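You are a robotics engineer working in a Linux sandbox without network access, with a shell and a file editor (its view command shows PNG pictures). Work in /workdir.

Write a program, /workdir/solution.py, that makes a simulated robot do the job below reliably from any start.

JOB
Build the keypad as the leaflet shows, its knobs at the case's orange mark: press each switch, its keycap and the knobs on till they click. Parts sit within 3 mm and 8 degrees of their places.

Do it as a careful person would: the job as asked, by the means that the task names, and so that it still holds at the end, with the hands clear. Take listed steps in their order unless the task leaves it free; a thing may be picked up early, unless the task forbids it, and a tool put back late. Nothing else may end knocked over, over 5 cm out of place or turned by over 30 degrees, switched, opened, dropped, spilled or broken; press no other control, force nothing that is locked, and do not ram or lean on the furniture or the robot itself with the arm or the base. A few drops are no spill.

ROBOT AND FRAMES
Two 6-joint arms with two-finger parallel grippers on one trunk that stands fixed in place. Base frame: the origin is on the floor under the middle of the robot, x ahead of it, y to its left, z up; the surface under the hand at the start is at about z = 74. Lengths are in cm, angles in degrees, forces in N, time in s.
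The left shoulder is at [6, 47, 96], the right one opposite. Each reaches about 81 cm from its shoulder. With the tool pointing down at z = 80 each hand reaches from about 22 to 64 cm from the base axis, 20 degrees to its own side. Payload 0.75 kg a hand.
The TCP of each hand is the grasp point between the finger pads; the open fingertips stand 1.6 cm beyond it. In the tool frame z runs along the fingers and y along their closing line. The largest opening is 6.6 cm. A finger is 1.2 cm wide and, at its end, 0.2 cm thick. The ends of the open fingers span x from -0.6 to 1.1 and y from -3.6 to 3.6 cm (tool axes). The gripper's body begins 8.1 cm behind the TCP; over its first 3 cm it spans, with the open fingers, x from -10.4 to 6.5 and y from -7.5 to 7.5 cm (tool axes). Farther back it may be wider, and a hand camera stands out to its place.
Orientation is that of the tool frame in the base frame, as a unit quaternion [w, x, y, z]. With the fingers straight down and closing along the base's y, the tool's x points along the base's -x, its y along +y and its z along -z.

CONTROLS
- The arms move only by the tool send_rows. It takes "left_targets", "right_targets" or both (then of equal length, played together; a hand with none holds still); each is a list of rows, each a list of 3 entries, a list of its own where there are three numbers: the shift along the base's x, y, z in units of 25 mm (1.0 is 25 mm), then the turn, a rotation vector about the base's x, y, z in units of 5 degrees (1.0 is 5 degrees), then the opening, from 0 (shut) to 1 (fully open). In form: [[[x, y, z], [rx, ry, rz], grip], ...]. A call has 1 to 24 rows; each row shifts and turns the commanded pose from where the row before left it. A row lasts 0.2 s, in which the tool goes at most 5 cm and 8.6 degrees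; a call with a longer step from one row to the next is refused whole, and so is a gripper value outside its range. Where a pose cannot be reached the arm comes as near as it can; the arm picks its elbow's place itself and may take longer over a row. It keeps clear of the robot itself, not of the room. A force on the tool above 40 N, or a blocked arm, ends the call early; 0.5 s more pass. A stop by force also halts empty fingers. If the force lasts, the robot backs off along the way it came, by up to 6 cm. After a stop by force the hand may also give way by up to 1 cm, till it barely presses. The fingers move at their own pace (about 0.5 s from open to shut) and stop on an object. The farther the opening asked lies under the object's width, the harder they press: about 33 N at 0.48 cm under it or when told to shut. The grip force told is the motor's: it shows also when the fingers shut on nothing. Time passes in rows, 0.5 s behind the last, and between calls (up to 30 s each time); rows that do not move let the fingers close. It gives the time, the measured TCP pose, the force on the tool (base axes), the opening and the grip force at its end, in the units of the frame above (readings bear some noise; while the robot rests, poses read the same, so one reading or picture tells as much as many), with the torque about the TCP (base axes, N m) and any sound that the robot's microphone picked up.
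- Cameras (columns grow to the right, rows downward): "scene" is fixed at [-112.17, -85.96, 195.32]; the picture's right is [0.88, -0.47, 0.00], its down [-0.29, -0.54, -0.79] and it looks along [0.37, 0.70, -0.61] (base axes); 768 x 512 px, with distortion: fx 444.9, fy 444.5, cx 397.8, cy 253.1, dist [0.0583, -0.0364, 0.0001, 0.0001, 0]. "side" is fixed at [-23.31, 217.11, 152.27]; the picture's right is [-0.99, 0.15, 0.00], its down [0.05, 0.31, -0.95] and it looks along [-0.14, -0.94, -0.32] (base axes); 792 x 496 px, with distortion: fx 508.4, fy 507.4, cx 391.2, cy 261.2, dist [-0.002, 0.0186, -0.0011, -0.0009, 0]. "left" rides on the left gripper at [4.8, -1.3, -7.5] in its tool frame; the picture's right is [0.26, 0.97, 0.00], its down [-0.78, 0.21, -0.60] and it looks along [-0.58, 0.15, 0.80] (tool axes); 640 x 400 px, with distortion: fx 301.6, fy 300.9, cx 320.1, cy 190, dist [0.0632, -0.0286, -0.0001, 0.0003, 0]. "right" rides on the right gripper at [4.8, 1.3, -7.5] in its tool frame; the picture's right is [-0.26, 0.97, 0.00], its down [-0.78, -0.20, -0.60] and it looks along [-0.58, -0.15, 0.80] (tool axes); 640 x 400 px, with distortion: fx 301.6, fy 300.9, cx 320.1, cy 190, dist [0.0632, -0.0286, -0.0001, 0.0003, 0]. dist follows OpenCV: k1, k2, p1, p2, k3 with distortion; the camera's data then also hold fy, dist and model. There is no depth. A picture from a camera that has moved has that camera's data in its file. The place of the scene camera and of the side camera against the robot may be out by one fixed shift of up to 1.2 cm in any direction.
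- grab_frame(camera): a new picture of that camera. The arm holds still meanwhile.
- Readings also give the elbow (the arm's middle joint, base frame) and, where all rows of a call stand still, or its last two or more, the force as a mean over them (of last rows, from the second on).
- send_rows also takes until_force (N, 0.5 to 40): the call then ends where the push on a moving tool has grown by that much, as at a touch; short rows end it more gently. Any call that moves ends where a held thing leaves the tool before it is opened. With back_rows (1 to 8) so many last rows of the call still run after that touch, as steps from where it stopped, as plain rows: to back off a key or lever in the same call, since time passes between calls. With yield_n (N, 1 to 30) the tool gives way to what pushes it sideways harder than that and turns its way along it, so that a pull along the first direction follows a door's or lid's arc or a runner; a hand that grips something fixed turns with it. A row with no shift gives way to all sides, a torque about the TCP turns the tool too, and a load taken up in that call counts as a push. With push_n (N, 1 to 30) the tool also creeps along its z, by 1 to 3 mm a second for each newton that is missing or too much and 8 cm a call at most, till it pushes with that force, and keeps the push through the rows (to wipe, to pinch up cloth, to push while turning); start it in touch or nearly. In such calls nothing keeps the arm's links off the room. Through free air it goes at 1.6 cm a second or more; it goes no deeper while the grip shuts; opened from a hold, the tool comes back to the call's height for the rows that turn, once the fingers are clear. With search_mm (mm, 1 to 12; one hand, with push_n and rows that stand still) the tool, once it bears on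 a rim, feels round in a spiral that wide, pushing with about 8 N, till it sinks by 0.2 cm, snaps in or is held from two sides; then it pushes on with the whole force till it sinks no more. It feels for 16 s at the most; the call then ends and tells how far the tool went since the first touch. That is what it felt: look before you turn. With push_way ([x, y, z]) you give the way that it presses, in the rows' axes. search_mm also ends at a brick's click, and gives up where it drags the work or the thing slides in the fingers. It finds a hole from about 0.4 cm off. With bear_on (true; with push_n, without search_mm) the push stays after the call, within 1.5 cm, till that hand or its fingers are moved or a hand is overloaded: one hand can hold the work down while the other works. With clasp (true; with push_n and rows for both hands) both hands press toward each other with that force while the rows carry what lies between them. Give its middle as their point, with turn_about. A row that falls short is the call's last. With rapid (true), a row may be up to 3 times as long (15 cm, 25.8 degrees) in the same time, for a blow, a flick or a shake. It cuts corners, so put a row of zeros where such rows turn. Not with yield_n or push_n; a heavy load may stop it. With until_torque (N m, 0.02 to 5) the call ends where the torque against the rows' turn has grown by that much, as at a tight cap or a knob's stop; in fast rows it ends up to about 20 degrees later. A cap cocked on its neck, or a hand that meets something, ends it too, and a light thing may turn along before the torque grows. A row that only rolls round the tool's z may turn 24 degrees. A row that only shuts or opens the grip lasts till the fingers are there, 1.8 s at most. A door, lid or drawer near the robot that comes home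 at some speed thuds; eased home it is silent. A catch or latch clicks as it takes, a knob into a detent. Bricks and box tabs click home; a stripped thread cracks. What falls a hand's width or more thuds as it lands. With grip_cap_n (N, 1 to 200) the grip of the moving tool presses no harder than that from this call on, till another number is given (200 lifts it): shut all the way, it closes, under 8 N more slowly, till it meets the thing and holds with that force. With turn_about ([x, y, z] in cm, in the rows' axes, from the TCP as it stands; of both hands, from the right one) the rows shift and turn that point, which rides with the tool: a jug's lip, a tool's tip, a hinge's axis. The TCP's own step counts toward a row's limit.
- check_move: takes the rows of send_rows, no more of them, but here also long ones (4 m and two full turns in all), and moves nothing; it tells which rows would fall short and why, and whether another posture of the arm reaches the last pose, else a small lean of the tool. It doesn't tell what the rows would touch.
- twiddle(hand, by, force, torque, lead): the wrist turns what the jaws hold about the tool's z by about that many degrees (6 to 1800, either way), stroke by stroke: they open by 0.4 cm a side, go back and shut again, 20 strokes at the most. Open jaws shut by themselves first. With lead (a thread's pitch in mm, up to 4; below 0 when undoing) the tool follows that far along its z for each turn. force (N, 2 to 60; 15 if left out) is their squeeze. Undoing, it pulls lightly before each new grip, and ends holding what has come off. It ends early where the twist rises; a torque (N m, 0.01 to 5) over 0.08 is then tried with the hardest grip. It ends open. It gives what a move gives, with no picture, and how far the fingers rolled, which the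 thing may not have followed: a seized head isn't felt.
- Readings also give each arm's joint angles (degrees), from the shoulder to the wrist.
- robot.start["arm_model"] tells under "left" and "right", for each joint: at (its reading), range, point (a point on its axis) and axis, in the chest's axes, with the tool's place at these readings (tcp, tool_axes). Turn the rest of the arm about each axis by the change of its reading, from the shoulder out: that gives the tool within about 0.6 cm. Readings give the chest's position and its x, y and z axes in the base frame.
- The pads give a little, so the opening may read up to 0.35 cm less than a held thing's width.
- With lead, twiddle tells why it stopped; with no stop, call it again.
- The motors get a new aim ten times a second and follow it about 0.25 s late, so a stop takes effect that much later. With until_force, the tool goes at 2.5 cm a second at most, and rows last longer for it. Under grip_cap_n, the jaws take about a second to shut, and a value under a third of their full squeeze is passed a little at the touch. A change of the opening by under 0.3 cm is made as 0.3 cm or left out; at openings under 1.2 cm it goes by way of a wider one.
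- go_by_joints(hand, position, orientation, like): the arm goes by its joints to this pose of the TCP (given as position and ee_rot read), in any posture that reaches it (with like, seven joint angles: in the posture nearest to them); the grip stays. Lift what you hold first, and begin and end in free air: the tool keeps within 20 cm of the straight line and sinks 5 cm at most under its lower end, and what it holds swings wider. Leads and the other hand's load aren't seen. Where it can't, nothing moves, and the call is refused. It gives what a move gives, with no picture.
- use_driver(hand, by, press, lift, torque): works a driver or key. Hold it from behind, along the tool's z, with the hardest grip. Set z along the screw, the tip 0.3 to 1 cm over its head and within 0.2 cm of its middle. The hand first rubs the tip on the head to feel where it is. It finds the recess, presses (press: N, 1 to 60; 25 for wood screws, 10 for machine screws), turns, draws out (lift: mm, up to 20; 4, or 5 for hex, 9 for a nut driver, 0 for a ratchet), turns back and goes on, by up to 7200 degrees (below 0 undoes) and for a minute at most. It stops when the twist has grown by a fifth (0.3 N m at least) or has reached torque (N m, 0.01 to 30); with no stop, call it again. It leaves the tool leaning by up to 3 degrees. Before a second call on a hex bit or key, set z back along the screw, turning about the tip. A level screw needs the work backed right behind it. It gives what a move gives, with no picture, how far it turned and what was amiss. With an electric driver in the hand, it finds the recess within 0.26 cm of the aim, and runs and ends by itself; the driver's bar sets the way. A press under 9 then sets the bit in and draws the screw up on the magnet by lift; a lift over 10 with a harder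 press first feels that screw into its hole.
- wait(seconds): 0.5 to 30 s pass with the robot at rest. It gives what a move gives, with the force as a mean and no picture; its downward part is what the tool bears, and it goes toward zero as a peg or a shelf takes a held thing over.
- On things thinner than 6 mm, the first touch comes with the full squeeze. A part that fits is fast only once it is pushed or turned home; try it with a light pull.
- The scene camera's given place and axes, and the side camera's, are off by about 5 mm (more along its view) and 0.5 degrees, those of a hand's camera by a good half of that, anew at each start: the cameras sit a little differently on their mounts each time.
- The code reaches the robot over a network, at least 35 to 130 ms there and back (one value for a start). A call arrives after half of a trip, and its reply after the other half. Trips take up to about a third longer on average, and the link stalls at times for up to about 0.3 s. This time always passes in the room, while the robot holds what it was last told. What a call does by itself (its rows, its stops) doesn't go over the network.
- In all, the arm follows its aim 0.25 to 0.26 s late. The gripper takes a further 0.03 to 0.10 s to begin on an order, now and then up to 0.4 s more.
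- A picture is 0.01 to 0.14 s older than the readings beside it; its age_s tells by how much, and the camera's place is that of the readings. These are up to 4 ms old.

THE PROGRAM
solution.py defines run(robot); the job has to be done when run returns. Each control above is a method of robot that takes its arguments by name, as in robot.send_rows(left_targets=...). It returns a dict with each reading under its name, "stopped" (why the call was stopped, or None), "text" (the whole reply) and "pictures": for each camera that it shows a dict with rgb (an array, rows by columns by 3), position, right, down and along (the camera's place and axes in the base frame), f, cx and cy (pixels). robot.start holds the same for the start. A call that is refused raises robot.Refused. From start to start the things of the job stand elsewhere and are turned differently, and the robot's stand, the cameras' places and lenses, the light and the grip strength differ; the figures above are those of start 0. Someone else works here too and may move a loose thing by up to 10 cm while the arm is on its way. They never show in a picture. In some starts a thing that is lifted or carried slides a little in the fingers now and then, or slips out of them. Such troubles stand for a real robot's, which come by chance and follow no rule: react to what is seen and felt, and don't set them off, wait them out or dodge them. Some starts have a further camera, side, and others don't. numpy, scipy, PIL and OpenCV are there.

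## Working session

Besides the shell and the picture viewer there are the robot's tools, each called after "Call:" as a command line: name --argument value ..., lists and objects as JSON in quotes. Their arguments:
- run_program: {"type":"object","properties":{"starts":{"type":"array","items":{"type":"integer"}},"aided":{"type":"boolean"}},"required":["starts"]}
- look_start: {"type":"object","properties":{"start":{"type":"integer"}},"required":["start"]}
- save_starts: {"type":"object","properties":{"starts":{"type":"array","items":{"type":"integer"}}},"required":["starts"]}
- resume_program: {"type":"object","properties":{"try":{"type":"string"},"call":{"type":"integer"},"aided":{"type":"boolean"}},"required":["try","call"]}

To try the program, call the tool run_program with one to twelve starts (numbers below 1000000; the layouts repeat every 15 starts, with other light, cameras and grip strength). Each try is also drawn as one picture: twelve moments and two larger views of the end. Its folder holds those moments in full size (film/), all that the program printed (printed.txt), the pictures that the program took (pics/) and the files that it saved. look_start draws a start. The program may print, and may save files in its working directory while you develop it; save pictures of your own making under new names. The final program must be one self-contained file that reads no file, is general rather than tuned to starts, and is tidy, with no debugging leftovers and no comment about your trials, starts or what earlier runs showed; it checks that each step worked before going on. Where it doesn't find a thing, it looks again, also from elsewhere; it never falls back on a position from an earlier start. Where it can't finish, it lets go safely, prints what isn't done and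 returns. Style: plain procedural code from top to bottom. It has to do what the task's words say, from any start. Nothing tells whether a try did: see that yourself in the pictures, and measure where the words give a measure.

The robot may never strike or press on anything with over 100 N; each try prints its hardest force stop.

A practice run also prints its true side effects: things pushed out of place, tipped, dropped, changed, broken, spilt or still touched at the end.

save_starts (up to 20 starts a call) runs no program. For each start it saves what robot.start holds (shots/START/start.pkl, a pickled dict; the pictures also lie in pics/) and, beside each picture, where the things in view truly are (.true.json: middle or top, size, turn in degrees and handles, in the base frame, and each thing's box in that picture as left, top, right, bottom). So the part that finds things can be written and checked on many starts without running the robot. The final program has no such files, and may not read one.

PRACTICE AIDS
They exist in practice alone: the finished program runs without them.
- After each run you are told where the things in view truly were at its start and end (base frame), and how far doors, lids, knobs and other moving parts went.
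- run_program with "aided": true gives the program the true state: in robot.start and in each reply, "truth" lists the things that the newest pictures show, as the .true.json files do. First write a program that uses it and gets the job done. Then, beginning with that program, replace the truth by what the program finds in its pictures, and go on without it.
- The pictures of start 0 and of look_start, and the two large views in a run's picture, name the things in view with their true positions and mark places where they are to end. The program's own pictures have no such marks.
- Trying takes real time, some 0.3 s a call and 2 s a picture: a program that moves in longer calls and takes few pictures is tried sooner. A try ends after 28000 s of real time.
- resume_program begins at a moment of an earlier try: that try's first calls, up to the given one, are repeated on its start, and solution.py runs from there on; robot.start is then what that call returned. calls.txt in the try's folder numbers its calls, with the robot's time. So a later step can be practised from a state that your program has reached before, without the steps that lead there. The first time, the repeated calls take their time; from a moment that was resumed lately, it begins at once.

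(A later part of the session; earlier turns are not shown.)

```bash
cd /workdir && ls && wc -l p?.py && python nt.py 052_start133/ 'pressed|sunk|home|begin' | tail -60
```

```text
all.py
an1.py
an2.py
an3.py
an4.py
an5.py
an6.py
an7.py
b0.py
ba1.pkl
ba1.py
ba2.py
ba3.py
ba4.py
bak
cal1.py
cal2.py
cams5.pkl
cams8.pkl
common.py
dev.py
dev_miss.py
drop.py
drop2.py
ds.py
dv.py
ed.py
ef.py
ev.py
exp.py
exp_drop.py
exprun.py
final1.py
final2.py
jl.py
kin.py
lay.py
lg.py
mk
mkf
mkn.py
mkr.py
mont.py
ms.py
nt.py
off.py
old
p1.py
p2.py
p3.py
p4.py
p5.py
p6.py
part.py
pics
raw.py
rawv.py
runs
sh.py
shots
solution.py
start0
t1.py
t10.py
t11.py
t12.py
t13.py
t14.py
t15.py
t16.py
t17.py
t18.py
t19.py
t2.py
t20.py
t21.py
t22.py
t23.py
t24.py
t25.py
t26.py
t27.py
t28.py
t29.py
t3.py
t30.py
t31.py
t32.py
t33.py
t34.py
t35.py
t36.py
t37.py
t38.py
t39.py
t4.py
t40.py
t41.py
t42.py
t43.py
t44.py
t45.py
t46.py
t47.py
t48.py
t49.py
t5.py
t50.py
t51.py
t52.py
t53.py
t54.py
t55.py
t56.py
t57.py
t58.py
t59.py
t6.py
t60.py
t61.py
t62.py
t63.py
t64.py
t65.py
t66.py
t67.py
t68.py
t69.py
t7.py
t70.py
t71.py
t72.py
t8.py
t9.py
tl.py
tr.py
v
  307 p1.py
  277 p2.py
  129 p3.py
  389 p4.py
  200 p5.py
  392 p6.py
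 1694 total
#172 c661 sunk 1 at=[-0.20 -0.02 0.47] f=[0.80 -0.40 10.00]
#174 c668 home purple switch n=82 sup=0.85 d=[-0.01 -0.04 0.00 -0.01 0.02 0.77] far=0.05
#177 c688 pressed purple switch [] f=[-2.60 -6.60 30.90] at=[0.08 0.02 0.10]
#179 c694 home purple switch n=88 sup=0.85 d=[0.02 -0.02 -0.00 0.01 0.01 1.45] far=0.05
#182 c711 pressed purple switch [] f=[-5.50 -9.60 32.30] at=[0.02 0.04 0.08]
#184 c717 home purple switch n=88 sup=0.83 d=[0.01 -0.02 -0.00 0.00 0.00 1.27] far=0.04
#187 c733 pressed purple switch [] f=[-9.10 -17.20 27.40] at=[-0.03 0.06 0.10]
#189 c739 home purple switch n=88 sup=0.84 d=[-0.00 -0.01 0.00 0.01 0.01 0.99] far=0.03
#192 c755 pressed purple switch [] f=[-8.80 -17.50 27.90] at=[0.04 0.03 0.11]
#194 c761 home purple switch n=88 sup=0.82 d=[0.00 -0.01 0.00 0.01 0.00 0.34] far=0.02
#197 c777 pressed purple switch [] f=[-3.00 -4.10 30.80] at=[0.03 0.02 0.11]
#199 c783 home purple switch n=88 sup=0.80 d=[0.00 -0.01 -0.00 -0.01 0.00 -0.33] far=0.02
#202 c797 pressed purple switch [] f=[-9.70 -18.70 23.90] at=[0.01 -0.01 0.15]
#204 c803 home purple switch n=88 sup=0.82 d=[0.02 -0.00 -0.00 -0.00 0.01 -0.18] far=0.02
#207 c819 pressed purple switch [] f=[-4.60 -8.70 29.80] at=[-0.05 0.03 0.08]
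#209 c825 home purple switch n=88 sup=0.81 d=[0.01 -0.01 -0.00 -0.01 -0.00 -0.69] far=0.03
#212 c841 pressed purple switch [] f=[-3.20 -8.10 30.20] at=[-0.04 0.01 0.10]
#214 c847 home purple switch n=88 sup=0.83 d=[0.04 -0.00 -0.00 0.00 0.00 0.22] far=0.05
#217 c863 pressed purple switch [] f=[-4.10 -8.60 29.50] at=[-0.06 0.06 0.07]
#219 c869 home purple switch n=88 sup=0.78 d=[0.02 -0.01 -0.00 -0.01 -0.00 -0.51] far=0.03
#222 c886 pressed purple switch [] f=[-9.10 -17.40 27.50] at=[-0.04 0.03 0.13]
#224 c892 home purple switch n=88 sup=0.83 d=[0.02 -0.01 -0.00 -0.00 0.00 -0.45] far=0.03
#227 c908 pressed purple switch [] f=[-5.20 -9.10 29.50] at=[-0.05 0.04 0.11]
#229 c914 home purple switch n=88 sup=0.77 d=[0.02 -0.01 -0.00 -0.01 -0.00 -0.72] far=0.03
#232 c931 pressed purple switch [] f=[-4.10 -7.80 33.10] at=[0.03 0.03 0.10]
#234 c937 home purple switch n=88 sup=0.80 d=[0.01 -0.01 -0.00 -0.01 -0.00 -0.90] far=0.03
#237 c953 pressed purple switch [] f=[-3.90 -7.00 31.50] at=[-0.08 0.14 0.11]
#239 c959 home purple switch n=88 sup=0.82 d=[0.03 -0.00 0.00 -0.00 0.00 0.12] far=0.03
#242 c976 pressed purple switch [] f=[-5.10 -9.60 33.10] at=[-0.12 0.04 0.09]
#244 c982 home purple switch n=88 sup=0.77 d=[0.02 -0.01 -0.00 -0.01 -0.00 -0.47] far=0.04
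#247 c1000 pressed purple switch [] f=[-4.30 -9.30 31.90] at=[-0.05 -0.03 0.08]
#249 c1006 home purple switch n=88 sup=0.80 d=[0.02 -0.00 -0.00 0.00 -0.00 -0.92] far=0.03
#252 c1022 pressed purple switch [] f=[-9.10 -17.10 29.10] at=[0.07 0.04 0.10]
#254 c1028 home purple switch n=88 sup=0.78 d=[0.03 -0.01 -0.00 -0.01 -0.00 -0.37] far=0.04
#257 c1043 pressed purple switch [] f=[-7.30 -15.40 28.00] at=[-0.02 -0.03 0.09]
#259 c1049 home purple switch n=88 sup=0.82 d=[0.01 -0.01 -0.00 -0.00 0.00 -0.29] far=0.02
#260 c1049 begin red cap 
#287 c1156 sunk 1 at=[-0.07 0.01 0.20] f=[-10.80 8.20 8.30]
#298 c1201 sunk 2 at=[0.03 0.05 0.16] f=[0.30 -0.40 10.80]
#302 c1209 home red cap n=61 sup=1.00 d=[-0.05 -0.00 0.01 -0.02 0.01 -0.02] far=0.05
#303 c1209 begin yellow cap 
#314 c1249 sunk 3 at=[-0.14 0.02 0.06] f=[-1.10 -2.30 10.20]
#318 c1258 home yellow cap n=54 sup=0.85 d=[0.21 0.00 0.01 -0.02 0.00 -0.64] far=0.22
#319 c1258 begin green cap 
#344 c1368 sunk 2 at=[-0.08 -0.13 0.19] f=[-18.00 11.60 13.30]
#354 c1413 sunk 1 at=[-0.16 -0.06 -0.13] f=[7.90 -9.30 11.80]
#364 c1458 sunk 2 at=[-0.03 0.02 -0.01] f=[-13.20 -16.40 10.80]
#376 c1515 sunk 2 at=[0.10 -0.14 -0.09] f=[-12.00 10.20 10.40]
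#386 c1563 sunk 3 at=[0.09 0.03 0.17] f=[-12.60 -16.00 9.80]
#397 c1608 sunk 2 at=[0.10 0.07 0.09] f=[4.40 -4.50 10.20]
#401 c1616 home green cap n=61 sup=1.00 d=[0.06 0.02 0.01 0.02 -0.01 -1.06] far=0.08
#402 c1616 begin blue cap 
#427 c1725 sunk 2 at=[-0.14 0.04 0.10] f=[4.50 6.70 10.10]
#431 c1733 home blue cap n=63 sup=1.00 d=[-0.05 0.01 0.00 0.01 0.01 -0.57] far=0.06
#432 c1733 begin inner knob 
#444 c1779 sunk 3 at=[0.01 0.02 -0.03] f=[0.00 1.20 10.30]
#448 c1787 home inner knob n=96 sup=0.98 d=[0.01 -0.01 -0.03 0.00 0.04 0.00] far=0.03
#449 c1787 begin outer knob 
#471 c1895 sunk 3 at=[-0.00 0.04 0.11] f=[-2.30 -5.00 11.80]
#475 c1903 home outer knob n=96 sup=1.00 d=[-0.00 -0.00 -0.01 -0.03 0.02 0.00] far=0.01
```

```bash
cd /workdir && cat p6.py
```

```text
# ---------------------------------------------------------------- picking and placing

# How far above its seat a part first meets what it goes into.
ENTRIES = {"board": 0.7, "plate": 0.55, "switch": 0.55, "cap": 0.4, "knob": 1.0}


def lose(thing):
    """Gives up a thing's place. The case keeps its last one till the hands are free to look round."""
    ROBOT["unsure"] = True
    if thing["kind"] != "case":
        thing["pose"] = None
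    raise Trouble(f"the {thing['name']} isn't where it was")


def confirm(thing, *views):
    if not fit_thing(best_views(views, thing, thing["pose"]), thing):
        lose(thing)


def fit_held(view, thing):
    """Measures how a thing sits in the fingers. It can turn only about the place where they pinch it."""
    state, hand_at = HANDS[view["hand"]], true_pose(view["hand"], view["joints"])
    if not holds(view["hand"], thing):
        raise Trouble(f"the {thing['name']} has left the fingers")
    pinch = frame(state["grip"][:3, 3])
    contours = contours_of(thing, inv(pinch), eye=state["grip"] @ state["camera"])
    expected = hand_at @ inv(state["grip"]) @ pinch
    if thing["kind"] == "plate":    # in the hand's shadow its rim is no lighter than the table
        contours = contours[1:]
    roll = {"switch": 6, "plate": 0.5}.get(thing["kind"], 1)
    if thing["kind"] in SMALL:
        spans, doubt = [0.4, 0.1, 0.1, 2 * roll, 0, 0], [0.15, 0.04, 0.06, roll, 1.5, 1]
    else:
        spans, doubt = [0.5, 0, 0.3, 0, 8, 0], [0.5, 0.05, 0.15, roll, 3, 0.5]
    pose, _ = search([view], contours, expected, spans)
    pose, support = refine([view], contours, pose, expected, doubt)
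    note("held", thing["name"], n=len(support), sup=support.mean(), d=np.r_[(inv(expected) @ pose)[:3, 3], degrees(turn_of(inv(expected) @ pose))], tilt=tilt_of(pose), show=(view, contours, pose))
    if len(support) > 15 and support.mean() > 0.6:
        state["grip"] = pinch @ inv(pose) @ hand_at
    state["load"] = [apply(inv(state["grip"]), solid) for solid in SOLIDS[thing["kind"]]]
    return without_load(view)


def without_load(view):
    state = HANDS[view["hand"]]
    blank_out(view, inv(state["camera"]), state["load"])
    return view


def holds(hand, thing):
    """Whether the fingers stand as far apart as the thing is wide. A tipped part may be held by any two sides."""
    tolerance = 1.0 if tilt_of(thing["origin"]) > 45 else 0.35
    return abs(reading(hand, "gripper_width") - WIDTHS[thing["kind"]] + 0.1) < tolerance


def pick(hand, thing, grip, taken_as):
    state = HANDS[hand]
    turned = inv(thing["pose"]) @ taken_as
    state["opening"] = WIDEST
    confirm(thing, look_from(hand, hover(taken_as @ grip)))
    across = apply(inv(turned), np.concatenate(SOLIDS[thing["kind"]]))[:, 1]
    state["opening"] = min(2 * abs(across).max() + 1.0, WIDEST)
    thing["origin"] = thing["pose"] @ turned
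    if foot_of(thing, thing["pose"]) > TABLE + 0.4:
        ROBOT["stands"].append(spine_of(thing, thing["pose"]))
    descend(hand, thing["origin"] @ grip, np.zeros(3), 0.11 if thing["kind"] == "switch" else 0.16)
    # Fingers that snap shut on a switch jolt its neighbours off the holder.
    set_fingers(hand, 0, grip_cap_n=4)
    set_fingers(hand, 0, grip_cap_n=200)
    note("grip", thing["name"], width=reading(hand, "gripper_width"), lean=degrees(np.arcsin(-grip[2, 0])))
    if not holds(hand, thing):
        let_go(hand)
        raise Trouble(f"the fingers missed the {thing['name']}")
    state.update(held=thing, grip=frame((inv(thing["origin"]) @ hand_pose(hand) - grip)[:3, 3] * [1, 0, 1]) @ grip)
    return fit_held(look(hand), thing)


def let_go(hand, room=1.4):
    """The arm eases off first: fingers that open while they bear on the case would drag it along."""
    HANDS[hand].update(held=None, load=[])
    push(hand, read_joints(hand), -3, 3)
    set_fingers(hand, reading(hand, "gripper_width") + room)
    rise(hand)
    set_fingers(hand, WIDEST)


def slide_case(hand, grip, move):
    case = THINGS["case"]
    pick(hand, case, grip, case["pose"])
    poses = [slide_poses(case["pose"], move[None], share)[0] @ HANDS[hand]["grip"]
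             for share in np.r_[0, eased(int(6 + max(1.5 * norm(move[:2]), abs(move[2]) / 3)))]]
    joints = joints_for(hand, np.array(poses)) + radians(SLIDING_LEAD)
    play(hand, joint_path(hand, joints[0], 3) + [forward(hand, angles) for angles in joints])
    push(hand, read_joints(hand), -3)
    reached = hand_pose(hand) @ inv(HANDS[hand]["grip"])
    case["pose"] = level([*reached[:2, 3], TABLE], yaw_of(reached))
    let_go(hand)
    confirm(case, look(hand))


def lower(hand, target, entry, tolerance):
    """Lowers what the hand holds toward a target pose, lined up by this height above it, till it rests.
    Gives how far above the target that is."""
    grip = HANDS[hand]["grip"]
    point, goal = inv(grip)[:3, 3], target[:3, 3]
    ROBOT["sounds"].clear()
    descend(hand, raised(target @ grip, entry + 0.2), point, tolerance)
    for _ in range(6):
        miss = goal - apply(hand_pose(hand), point)
        if ROBOT["sounds"] or miss[2] > 0.15 or reading(hand, "ft_force")[2] > 8:
            break
        steer(hand, np.r_[np.clip(miss[:2], -0.15, 0.15), np.clip(miss[2], -0.7, -0.3)])
    note("sunk", _, at=apply(inv(target) @ hand_pose(hand), point), f=reading(hand, "ft_force"))
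    return apply(hand_pose(hand), point)[2] - goal[2]


def snapped():
    return ROBOT["sounds"][-1:] in (["snap"], ["click"])


def goes_in(hand, thing, target):
    """Tries to set a part in. A cap or a knob would topple from its stem, so it is pressed on while it is held."""
    entry, grip = ENTRIES[thing["kind"]], HANDS[hand]["grip"]
    height = lower(hand, target, entry, 0.11)
    if thing["kind"] == "switch":    # with a low grip the fingertips meet the plate before the switch is down
        return height < max(entry - 0.12, PLATE_THICK + 0.24 - grip[2, 3] + 0.5 * abs(grip[2, 0]))
    if thing["kind"] not in SMALL:
        return height < entry - 0.12
    for _ in range(6 if height < 0.7 * entry else 0):
        if not snapped() and reading(hand, "ft_force")[2] < 19:
            steer(hand, np.array([0, 0, -0.25]))
    note("onstem", snapped(), at=(inv(target) @ hand_pose(hand) @ inv(HANDS[hand]["grip"]))[:3, 3], f=reading(hand, "ft_force"))
    return snapped()


def put_down(hand, thing, target):
    fit_held(look_from(hand, hover(target @ HANDS[hand]["grip"])), thing)
    lower(hand, target, 0.4, 0.12 if thing["kind"] == "switch" and foot_of(thing, target) > TABLE + 0.4 else 0.5)
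    thing["pose"] = None if thing["kind"] in SMALL else target
    let_go(hand)
    if thing["kind"] in SMALL:
        examine(apply(target, [0, 0, 0.7]), [thing])
    else:
        confirm(thing, look_from(hand, hover(target @ HANDS[hand]["grip"])))


def move_aside(thing, plan):
    cost, hand, grip, taken_as, target = plan
    note("aside", thing["name"], cost, hand, at=target[:3, 3], tilt=tilt_of(target), yaw=yaw_of(target))
    if np.isinf(cost):
        raise Trouble(f"the {thing['name']} is out of reach")
    pick(hand, thing, grip, taken_as)
    put_down(hand, thing, target)


def check_flat(views, thing):
    """Makes sure that the board or the plate lies down in the case, with neither end riding on a wall."""
    case, shafts = THINGS["case"], [shaft + [0, 0, PAD_TOP] for shaft in SHAFTS]
    inside = [apply(thing["seat"], SOLIDS[thing["kind"]][0])] + shafts
    bare = union("dark", SOLIDS["case"], inside) + [("orange", MARK, WALLS + inside)]
    own = contours_of(thing, thing["seat"], WALLS + shafts)
    poses, shares = [], []
    for contours, spans in ((bare, [0.3, 0.2, 0.2, 0, 0, 0]), (own, [0.5, 0.2, 0.4, 0, 2.5, 0])):
        pose, _ = search(views, contours, case["pose"], spans, 4)
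        for _ in range(2):
            pose, support = refine(views, contours, pose, case["pose"], [0.5, 0.5, 0.5, 1, 3, 1])
        poses.append(pose @ thing["seat"])
        shares.append(support.sum() / (len(support) + 5))
    seat, thing["pose"] = poses
    gaps = spine_of(thing, thing["pose"]) - spine_of(thing, seat)
    note("flat", thing["name"], shares=shares, gaps=gaps[[0, -1]].ravel(), show=(views[-1], contours, pose))
    if min(shares) < 0.55 or gaps[:, 2].max() > 0.22 or norm(gaps[:, :2], axis=1).max() > 0.3:
        raise Trouble(f"the {thing['name']} doesn't lie flat in the case")


def sits(view, thing):
    """Whether a view shows a small part in its place on the keypad."""
    kind, seat = thing["kind"], seat_of(thing)
    around = [apply(inv(thing["seat"]), solid) for other in THINGS.values() for solid in built_solids(other)[:2]
              if other["kind"] in SMALL and other["seat"][0, 3] != thing["seat"][0, 3]]
    contours = contours_of(thing, around=around)
    turn = 0.1 if kind == "knob" else 8
    pose, _ = search([view], contours, seat, [0.3, 0.3, 0, 0, 0, turn])
    pose, support = refine([view], contours, pose, seat, [0.3, 0.3, 0.05, 0.3, 0.3, turn])
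    corners = SOLIDS[kind][0]
    farthest = norm(apply(pose, corners) - apply(seat, corners), axis=1).max()
    note("home", thing["name"], n=len(support), sup=support.mean(), d=np.r_[(inv(seat) @ pose)[:3, 3], degrees(turn_of(inv(seat) @ pose))], far=farthest, show=(view, contours, pose))
    return len(support) > 15 and support.mean() > 0.72 and farthest < 0.3


def check_seat(view, thing):
    """Makes sure that a small part sits in its place; the case may have given way a little under it."""
    confirm(THINGS["case"], view)
    if sits(view, thing):
        return
    thing.update(built=False, pose=None)
    examine(apply(seat_of(thing), [0, 0, 0.7]), [thing])
    thing["built"] = (thing["pose"] is not None and tilt_of(thing["pose"]) < 5
                      and norm((thing["pose"] - seat_of(thing))[:3, 3]) < 0.4)
    if not thing["built"]:
        raise Trouble(f"the {thing['name']} doesn't sit in its place")


def look_past_load(hand, thing, view):
    """The board and the plate hide the case below them, so the hand moves aside to see that it is still there."""
    case = THINGS["case"]
    rim = apply(case["pose"], [[x, y, 1] for x in range(-10, 11, 2) for y in (-3, 3)])
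    poses = [above(seat_of(thing) @ level([x, y, 0], yaw) @ HANDS[hand]["grip"])
             for x in range(-12, 13, 4) for y in range(-12, 13, 4) for yaw in (-30, 0, 30)]
    poses = [pose for pose in poses if leeway(hand, pose) > 0]
    poses.sort(key=lambda pose: -sight_of(dict(view, joints=joints_for(hand, pose)), rim))
    for pose in poses[:9:4]:
        rise(hand)
        travel(hand, pose)
        if fit_thing([without_load(look(hand))], dict(case), 0.6):
            return
    lose(case)


def within_reach(hand, target, heights):
    """A target for what the hand holds, tilted a little if the arm can't otherwise reach these heights over it."""
    tilts = np.array(list(itertools.product(range(-9, 10, 3), range(-9, 10, 3), [0])))
    targets = np.array([target @ frame(turn=radians(tilt)) for tilt in tilts])
    margin = np.min([leeway(hand, raised(targets @ HANDS[hand]["grip"], height)) for height in heights], 0)
    return targets[(norm(tilts, axis=1) - 5 * np.minimum(margin, 0)).argmin()]


def over_seat(hand, thing):
    return hover(within_reach(hand, seat_of(thing), (5, 10)) @ HANDS[hand]["grip"])


def lay_in(hand, thing, grip):
    """Lays the board or the plate into the case."""
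    confirm(THINGS["case"], *end_views(hand, hover(seat_of(thing) @ grip)))
    look_past_load(hand, thing, pick(hand, thing, grip, thing["pose"]))
    for _ in range(2):
        fit_held(look_from(hand, over_seat(hand, thing)), thing)
        if goes_in(hand, thing, within_reach(hand, seat_of(thing), (0, 5))):
            break
    thing["pose"] = seat_of(thing)
    let_go(hand, 2.5)
    check_flat(end_views(hand, over_seat(hand, thing)), thing)
    thing.update(built=True, done=True)


def fit_in(hand, thing):
    """Sets the small part that the hand holds on its place."""
    for nudge in (0, 0, 0.12, -0.12):
        confirm(THINGS["case"], fit_held(look_from(hand, over_seat(hand, thing)), thing))
        if goes_in(hand, thing, within_reach(hand, seat_of(thing) @ frame([nudge, 0, 0]), (0, 5))):
            break
    else:
        raise Trouble(f"the {thing['name']} doesn't go in")
    thing["built"] = True
    let_go(hand, 2.5)
    check_seat(look_from(hand, over_seat(hand, thing)), thing)
    thing["done"] = snapped()


def press(thing):
    """Presses a part home with the shut fingertips."""
    case = THINGS["case"]
    top = thing["seat"] @ frame([0, 0, 0.1 + max(solid[:, 2].max() for solid in SOLIDS[thing["kind"]])])
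    hand, spot, corner = plan_press(case["pose"] @ top)
    HANDS[hand]["opening"] = WIDEST
    confirm(case, look_from(hand, hover(case["pose"] @ top @ spot)))
    HANDS[hand]["opening"] = 0
    descend(hand, raised(case["pose"] @ top @ spot, 0.3), corner, 0.17)
    steer(hand, np.array([0, 0, -0.65]))
    joints = read_joints(hand)
    for force in range(3, 25, 2):
        push(hand, joints, force, 3)
        if snapped() or norm(reading(hand, "ft_force")) > 31:
            break
    note("pressed", thing["name"], ROBOT["sounds"][:], f=reading(hand, "ft_force"), at=apply(inv(case["pose"] @ top) @ hand_pose(hand), corner))
    push(hand, joints, 0)
    rise(hand)
    set_fingers(hand, WIDEST)
    check_seat(look_from(hand, hover(case["pose"] @ top @ spot)), thing)
    thing["done"] = snapped()


def place_case():
    """The case is too heavy to lift, so it is slid to where both hands reach it well."""
    case = THINGS["case"]
    gain, hand, grip, move, swept, in_way = plan_case()
    note("slide", gain, hand, move, [part["name"] for part in in_way])
    if gain < 8:
        case["done"] = True
    elif in_way:
        seat = slide_poses(case["pose"], move[None], 1)[0] @ in_way[0]["seat"]
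        move_aside(in_way[0], plan_aside(in_way[0], seat, [swept]))
    else:
        slide_case(hand, grip, move)


def recover(hand):
    """Brings a hand back into free air. What it still holds goes back, or on a free place if it is small."""
    thing = HANDS[hand]["held"]
    if thing and not holds(hand, thing):
        thing["pose"] = None
    if not thing or thing["pose"] is None or thing["kind"] == "case":
        let_go(hand)
    rise(hand)
    take_command(hand)
    if HANDS[hand]["held"]:
        places = free_places(thing) if thing["kind"] in SMALL else []
        targets = np.array([thing["origin"]]
                           + [lying(thing, place, yaw, 0) for place in places for yaw in range(0, 360, 30)])
        put_down(hand, thing, targets[strain(hand, targets @ HANDS[hand]["grip"]).argmin()])


def unload(hand):
    """Lowers a hand till what it holds rests on whatever lies below, and lets go."""
    HANDS[hand]["held"]["pose"] = None
    for _ in range(30):
        if reading(hand, "ft_force")[2] < 8 and hand_pose(hand)[2, 3] > TABLE + 0.8:
            steer(hand, np.array([0, 0, -0.7]))
    let_go(hand)


def advance(thing):
    """Takes the next step toward building a part in."""
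    case = THINGS["case"]
    if all(other["pose"] is None for other in THINGS.values()):
        return survey()
    if ROBOT["unsure"] or case["pose"] is None or thing["pose"] is None:
        return look_round()
    if thing["built"]:
        return press(thing)
    if not case["done"]:
        return place_case()
    if thing["kind"] in SMALL and (is_tipped(thing) or lies_awkwardly(thing)):
        return move_aside(thing, plan_righting(thing))
    seat = seat_of(thing)
    cost, hand, grip, taken_as, _ = plan_carry(thing, seat[None])
    note("plan", thing["name"], cost, hand)
    if cost > 4 and thing["kind"] in SMALL:
        detour = plan_aside(thing, seat)
        if detour[0] < cost + (2 if thing["origin"] is None and thing["kind"] != "switch" else -12):
            return move_aside(thing, detour)
    if np.isinf(cost):
        case["done"] = False
        raise Trouble(f"the {thing['name']} is out of reach")
    if thing["kind"] not in SMALL:
        return lay_in(hand, thing, grip)
    pick(hand, thing, grip, taken_as)
    fit_in(hand, thing)


def succeeds(step, subject):
    """Takes a step, and tells whether it went without trouble. Whatever went wrong, the hands must still get clear."""
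    try:
        step(subject)
    except Exception as trouble:
        note("TROUBLE", str(trouble) if isinstance(trouble, Trouble) else "BUG " + __import__("traceback").format_exc()[-600:])
        print(f"A step failed: {trouble}")
        return False
    return True


def build_in(thing):
    """Works on a part till it is built in, or till that has taken too many steps. The hands end empty."""
    note("begin", thing["name"])
    for state in HANDS.values():
        state["setbacks"].clear()
    for _ in range(18):
        if not succeeds(advance, thing):
            hand = ROBOT["hand"]
            HANDS[hand]["setbacks"].append(hand_pose(hand))
            if not any(succeeds(recover, hand) for _ in range(3)) and HANDS[hand]["held"]:
                succeeds(unload, hand)
        if thing["done"]:
            return True
    return False


def run(robot):
    ROBOT.update(robot=robot, reply=robot.start, sounds=[], stands=[], fixtures=[], hand="right", rounds=0, unsure=True)
    list_things()
    for hand in SIDE:
        wake(hand)
    for hand in SIDE:
        succeeds(take_command, hand)
    parts = [thing for thing in THINGS.values() if thing["kind"] != "case"]
    for part in parts:
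        if not build_in(part):
            break
    for hand in SIDE:
        succeeds(park, hand)
    left = [part["name"] for part in parts if not part["done"]]
    print("Not built in: " + ", ".join(left) if left else "The keypad is built.")
```

```bash
cd /workdir && mkdir -p bak/f3 && cp p?.py bak/f3/ && cat p1.py
```

```text
"""Builds the five-key pad: board, plate, switches, keycaps and knobs, in the leaflet's order.

Lengths are in cm. Poses are 4 x 4 matrices in the base frame. The pose of a hand is that of the
middle of its fingertips, with the axes of the tool frame.
"""
import itertools
import re

import cv2
import numpy as np
from numpy import degrees, radians
from numpy.linalg import inv, norm
from scipy.optimize import least_squares
from scipy.spatial.transform import Rotation

# ---------------------------------------------------------------- the robot

SIDE = {"left": -1, "right": 1}
UPPER_ARM, FOREARM, WRIST_TO_TCP, ELBOW_KINK = 30.59, 30.0, 19.97, 11.22
TCP_TO_TIP = np.array([0.5, 0.0, 1.58])
WIDEST = 6.6
TABLE, CLEAR_HEIGHT, TRAVEL_HEIGHT = 74.0, 82.5, 86.0
# The upper front edge of the trunk's low bar (x and z), and the points of the hand that have to keep clear of it.
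TRUNK_EDGE, TRUNK_CLEARANCE = (18.2, 82.6), 3.8
HAND_POINTS = ((-8.7, 0, -12.4), (2.7, 0, -9.1), (0, 4.4, -9.6), (0, -4.4, -9.6), (0, 3.2, -5.2), (0, -3.2, -5.2))
# How far each joint's aim lies beyond its reading (degrees) while the hand sinks or rises slowly.
SINKING_LEAD = np.array([0, -0.35, -0.3, 0, -0.35, 0])
RISING_LEAD = np.array([0, -2.3, -0.3, 0, 0.1, 0])
SLIDING_LEAD = np.array([0, -2.7, 0, 0, 0, 0])
STIFFNESS = np.array([120, 135, 370, 60, 60, 60])    # N m per radian

ROBOT = {}    # the robot and its latest readings
THINGS = {}   # for each thing: its kind, its colour, its pose and whether it is built in
HANDS = {}    # for each hand: its commanded pose, its load, its calibration and the poses where a step failed


class Trouble(Exception):
    """A step did not work."""


# ---------------------------------------------------------------- geometry

def frame(position=(0, 0, 0), turn=(0, 0, 0)):
    pose = np.eye(4)
    pose[:3, :3] = cv2.Rodrigues(np.array(turn, float))[0]
    pose[:3, 3] = position
    return pose


def level(position, yaw):
    return frame(position, [0, 0, radians(yaw)])


def raised(pose, height):
    pose = pose.copy()
    pose[..., 2, 3] += height
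    return pose


def pointing_down(position, yaw, lean=0.0):
    """A hand's pose: its camera looks toward yaw, and its fingers lean that way."""
    return level(position, yaw) @ frame(turn=[0, np.pi - radians(lean), 0])


def apply(pose, points):
    return np.asarray(points, float) @ pose[:3, :3].T + pose[:3, 3]


def turn_of(pose):
    return Rotation.from_matrix(pose[:3, :3]).as_rotvec()


def yaw_of(pose):
    return degrees(np.arctan2(-pose[0, 1], pose[1, 1]))


def tilt_of(pose):
    return degrees(np.arccos(np.clip(pose[2, 2], -1, 1)))


def between(start, end, share):
    pose = frame(turn=share * turn_of(end @ inv(start))) @ start
    pose[:3, 3] = start[:3, 3] + share * (end[:3, 3] - start[:3, 3])
    return pose


def eased(count):
    """The shares of a way that starts and ends softly."""
    speeds = np.minimum(np.minimum(np.arange(count), np.arange(count)[::-1]) + 0.7, 3)
    return np.cumsum(speeds) / speeds.sum()


# ---------------------------------------------------------------- kinematics
# Joints: waist, shoulder (from upright), elbow (from straight), forearm roll, wrist bend, hand roll.

def shoulder(hand):
    return np.array([6.0, -47.0 * SIDE[hand], 96.0])


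def bearing(hand, point):
    x, y = (point - shoulder(hand))[:2]
    return degrees(np.arctan2(y, x))


def chain(hand, joints):
    """The hand's pose at these joint angles, and its Jacobian."""
    pose, points, axes = frame(shoulder(hand)), [], []
    for angle, axis, length in zip(joints, (2, 1, 1, 2, 1, 2), (0, UPPER_ARM, FOREARM, 0, 0, WRIST_TO_TCP)):
        points.append(pose[:3, 3])
        axes.append(pose[:3, axis])
        pose = pose @ frame(turn=np.eye(3)[axis] * angle)
        pose[:3, 3] += length * pose[:3, 2]
    pose = pose @ frame(TCP_TO_TIP)
    return pose, np.hstack([np.cross(axes, pose[:3, 3] - points), axes]).T


def forward(hand, joints):
    return chain(hand, joints)[0]


def wrist_of(pose):
    return pose[..., :3, 3] - pose[..., :3, :3] @ (TCP_TO_TIP + [0, 0, WRIST_TO_TCP])


def inverse(hand, pose):
    """The joint angles for one pose or an array of them. Out of reach the elbow comes out straight."""
    x, y, z = np.moveaxis(wrist_of(pose) - shoulder(hand), -1, 0)
    square = x * x + y * y + z * z
    elbow = np.arccos(np.clip((square - UPPER_ARM ** 2 - FOREARM ** 2) / (2 * UPPER_ARM * FOREARM), -1, 1))
    waist = np.arctan2(y, x)
    upper = np.arctan2(np.hypot(x, y), z) - np.arctan2(FOREARM * np.sin(elbow), UPPER_ARM + FOREARM * np.cos(elbow))
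    pitch = upper + elbow
    along = np.stack([np.cos(waist) * np.sin(pitch), np.sin(waist) * np.sin(pitch), np.cos(pitch)], -1)
    across = np.stack([-np.sin(waist), np.cos(waist), 0 * waist], -1)
    rest = np.stack([np.cross(across, along), across, along], -2) @ pose[..., :3, :3]
    return np.stack([waist, upper, elbow, np.arctan2(rest[..., 1, 2], rest[..., 0, 2]),
                     np.arccos(np.clip(rest[..., 2, 2], -1, 1)), np.arctan2(rest[..., 2, 1], -rest[..., 2, 0])], -1)


def true_pose(hand, joints):
    """Where the hand truly is when its joints read so."""
    state = HANDS[hand]
    return frame(state["base"]) @ forward(hand, joints + state["offsets"]) @ frame(state["shift"])


def joints_for(hand, pose):
    """What the joints read when the hand truly is at this pose."""
    state = HANDS[hand]
    return inverse(hand, frame(-state["base"]) @ pose @ frame(-state["shift"])) - state["offsets"]


def leeway(hand, pose):
    """How many degrees the arm keeps from its nearest limit at these poses; below zero it can't go there."""
    joints = degrees(joints_for(hand, pose))
    _, upper, elbow, forearm, bend, roll = np.moveaxis(joints, -1, 0)
    elbow = elbow + min(0.0, degrees(HANDS[hand]["offsets"][2]))
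    past_edge = np.array([pose[..., ::2, :] @ [*point, 1] - TRUNK_EDGE for point in HAND_POINTS])
    gap = norm(np.maximum(past_edge, 0), axis=-1).min(0)
    return np.min([79 - upper, (elbow - 22) / 2, (135 - elbow) / 2, (110 - abs(forearm)) / 2, (bend - 18) / 1.5,
                   (118 - bend) * 2, (171 - abs(roll)) * 2, (gap - TRUNK_CLEARANCE) * 4], 0)


def hover(pose):
    """A pose over this one, from which the camera sees where the fingertips will be."""
    over = raised(pose, 5)
    over[..., :2, 3] += 5 * (np.maximum(-pose[..., 2, 0], 0) / pose[..., 2, 2] ** 2)[..., None] * pose[..., :2, 0]
    return over


def above(pose):
    return raised(pose, np.maximum(TRAVEL_HEIGHT - pose[..., 2, 3], 3))


# ---------------------------------------------------------------- moving

def receive(reply):
    ROBOT["reply"] = reply
    ROBOT["sounds"] += re.findall("snap|click|pop", reply.get("heard") or "")


def reading(hand, name):
    return ROBOT["reply"][f"{hand}_{name}"]


def read_pose(hand):
    w, x, y, z = reading(hand, "ee_rot")
    return frame(reading(hand, "position"), Rotation.from_quat([x, y, z, w]).as_rotvec()) @ frame(TCP_TO_TIP)


def read_joints(hand):
    """The joint angles, sharpened by the reading of the tool's pose."""
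    told, side = reading(hand, "joint angles"), SIDE[hand]
    joints = radians([side * told[0], told[1] + ELBOW_KINK, told[3] - ELBOW_KINK,
                      side * told[4], told[5], side * told[6]])
    pose, jacobian = chain(hand, joints)
    read = read_pose(hand)
    miss = np.r_[read[:3, 3] - pose[:3, 3], turn_of(read @ inv(pose))]
    weighted = jacobian.T / np.repeat([0.007, radians(0.06)], 3) ** 2
    return joints + np.linalg.solve(weighted @ jacobian + np.eye(6) / radians(0.035) ** 2, weighted @ miss)


def hand_pose(hand):
    return true_pose(hand, read_joints(hand))


def play(hand, aims, **options):
    """Sends one row for each commanded pose. The robot takes steps in hundredths of a cm and a degree."""
    state, ROBOT["hand"] = HANDS[hand], hand
    for first in range(0, len(aims), 24):
        rows, old = [], state["aim"] @ frame(-TCP_TO_TIP)
        for aim in aims[first:first + 24]:
            new = aim @ frame(-TCP_TO_TIP)
            shift, turn = np.round([(new - old)[:3, 3], degrees(turn_of(new @ inv(old)))], 2)
            rows.append([(shift / 2.5).tolist(), (turn / 5).tolist(), state["opening"] / WIDEST])
            old = frame(old[:3, 3] + shift, radians(turn)) @ frame(-old[:3, 3]) @ old
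        receive(ROBOT["robot"].send_rows(**{hand + "_targets": rows}, **options))
        state["aim"] = old @ frame(TCP_TO_TIP)
        if ROBOT["reply"]["stopped"] or "out of reach" in ROBOT["reply"]["text"]:
            state["aim"] = read_pose(hand)
            raise Trouble(ROBOT["reply"]["stopped"] or f"the {hand} hand fell short")


def aim_for(hand, pose):
    """The commanded pose that brings a sinking hand to this true pose."""
    if leeway(hand, pose) < -2:
        raise Trouble(f"the {hand} hand can't reach that far")
    return forward(hand, joints_for(hand, pose) + radians(SINKING_LEAD))


def take_command(hand):
    """Commands the pose where the hand is, so that the commanded pose is known exactly."""
    aim = raised(read_pose(hand), 1)
    x, y, z, w = Rotation.from_matrix(aim[:3, :3]).as_quat()
    receive(ROBOT["robot"].go_by_joints(hand=hand, position=apply(aim, -TCP_TO_TIP).tolist(),
                                        orientation=[w, x, y, z], like=list(reading(hand, "joint angles"))))
    HANDS[hand]["aim"] = aim


def glide(hand, pose, speed=4.0):
    """Moves along a straight line."""
    start, end = HANDS[hand]["aim"], aim_for(hand, pose)
    length = max(norm(end[:3, 3] - start[:3, 3]), 15 * norm(turn_of(end @ inv(start))))
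    play(hand, [between(start, end, share) for share in eased(int(3 + 5 * length / speed))])


def joint_path(hand, joints, count):
    start = inverse(hand, HANDS[hand]["aim"])
    return [forward(hand, start + share * (joints - start)) for share in eased(count)]


def travel(hand, pose):
    """A long way through free air; neither the hand nor its load dips below the way's lower end."""
    state, end = HANDS[hand], inverse(hand, aim_for(hand, pose))
    outline = np.concatenate([np.zeros((1, 3))] + state["load"])
    for count in range(4, 120, 2):
        aims = [state["aim"]] + joint_path(hand, end, count)
        lows = [apply(aim, outline)[:, 2].min() for aim in aims]
        aims = [raised(aim, max(0, min(lows[0], lows[-1]) - low)) for aim, low in zip(aims, lows)]
        steps = [inv(before) @ after for before, after in zip(aims, aims[1:])]
        if all(norm(step[:3, 3]) < 3.5 and norm(turn_of(step)) < radians(8.4) for step in steps):
            return play(hand, aims[1:])
    raise Trouble(f"the {hand} hand finds no way")


def rise(hand, height=TRAVEL_HEIGHT):
    """Goes straight up. The shoulder's friction is taken up first, or the hand would swing instead."""
    joints = read_joints(hand)
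    way = height - hand_pose(hand)[2, 3] - 2
    if way > 0:
        aims = joint_path(hand, joints + radians(RISING_LEAD), 3)
        play(hand, aims + [raised(aims[-1], way * share ** 1.5) for share in eased(int(4 + way))])


def steer(hand, miss):
    """One step of a descent. The joints stick and slip, so a sideways miss is made up only by half."""
    start, shift = HANDS[hand]["aim"], np.r_[0.5 * miss[:2], min(miss[2], 0)]
    play(hand, [frame(shift * share) @ start for share in eased(3)])


def descend(hand, pose, point, tolerance):
    """Comes down in even steps, till a point that rides with the hand is where this pose puts it.
    If it ends too far off, the hand goes up and tries again, allowing for a part of the miss."""
    goal, allowance = apply(pose, point), np.zeros(3)
    for attempt in range(5):
        glide(hand, frame(allowance) @ raised(pose, 3.6))
        for gap in (2.7, 1.8, 0.9, 0.03):
            steer(hand, goal + allowance + [0, 0, gap] - apply(hand_pose(hand), point))
        miss = goal - apply(hand_pose(hand), point)
        note("descend", hand, attempt, miss=miss)
        if norm(miss[:2]) < tolerance * (1 + attempt / 4) and abs(miss[2]) < 0.25:
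            return
        allowance[:2] += np.clip(0.5 * miss[:2], -0.15, 0.15)
        rise(hand)
    raise Trouble(f"the {hand} hand can't get down to its place")


def push(hand, joints, force, count=5):
    """Bears down with about this force (N) on what the hand touches at these joint angles."""
    torques = -force * chain(hand, joints)[1][2] / 100
    play(hand, joint_path(hand, joints + radians(SINKING_LEAD) + torques / STIFFNESS, count))


def set_fingers(hand, opening, **options):
    HANDS[hand]["opening"] = float(np.clip(opening, 0, WIDEST))
    play(hand, [HANDS[hand]["aim"]] * 2, **options)
```

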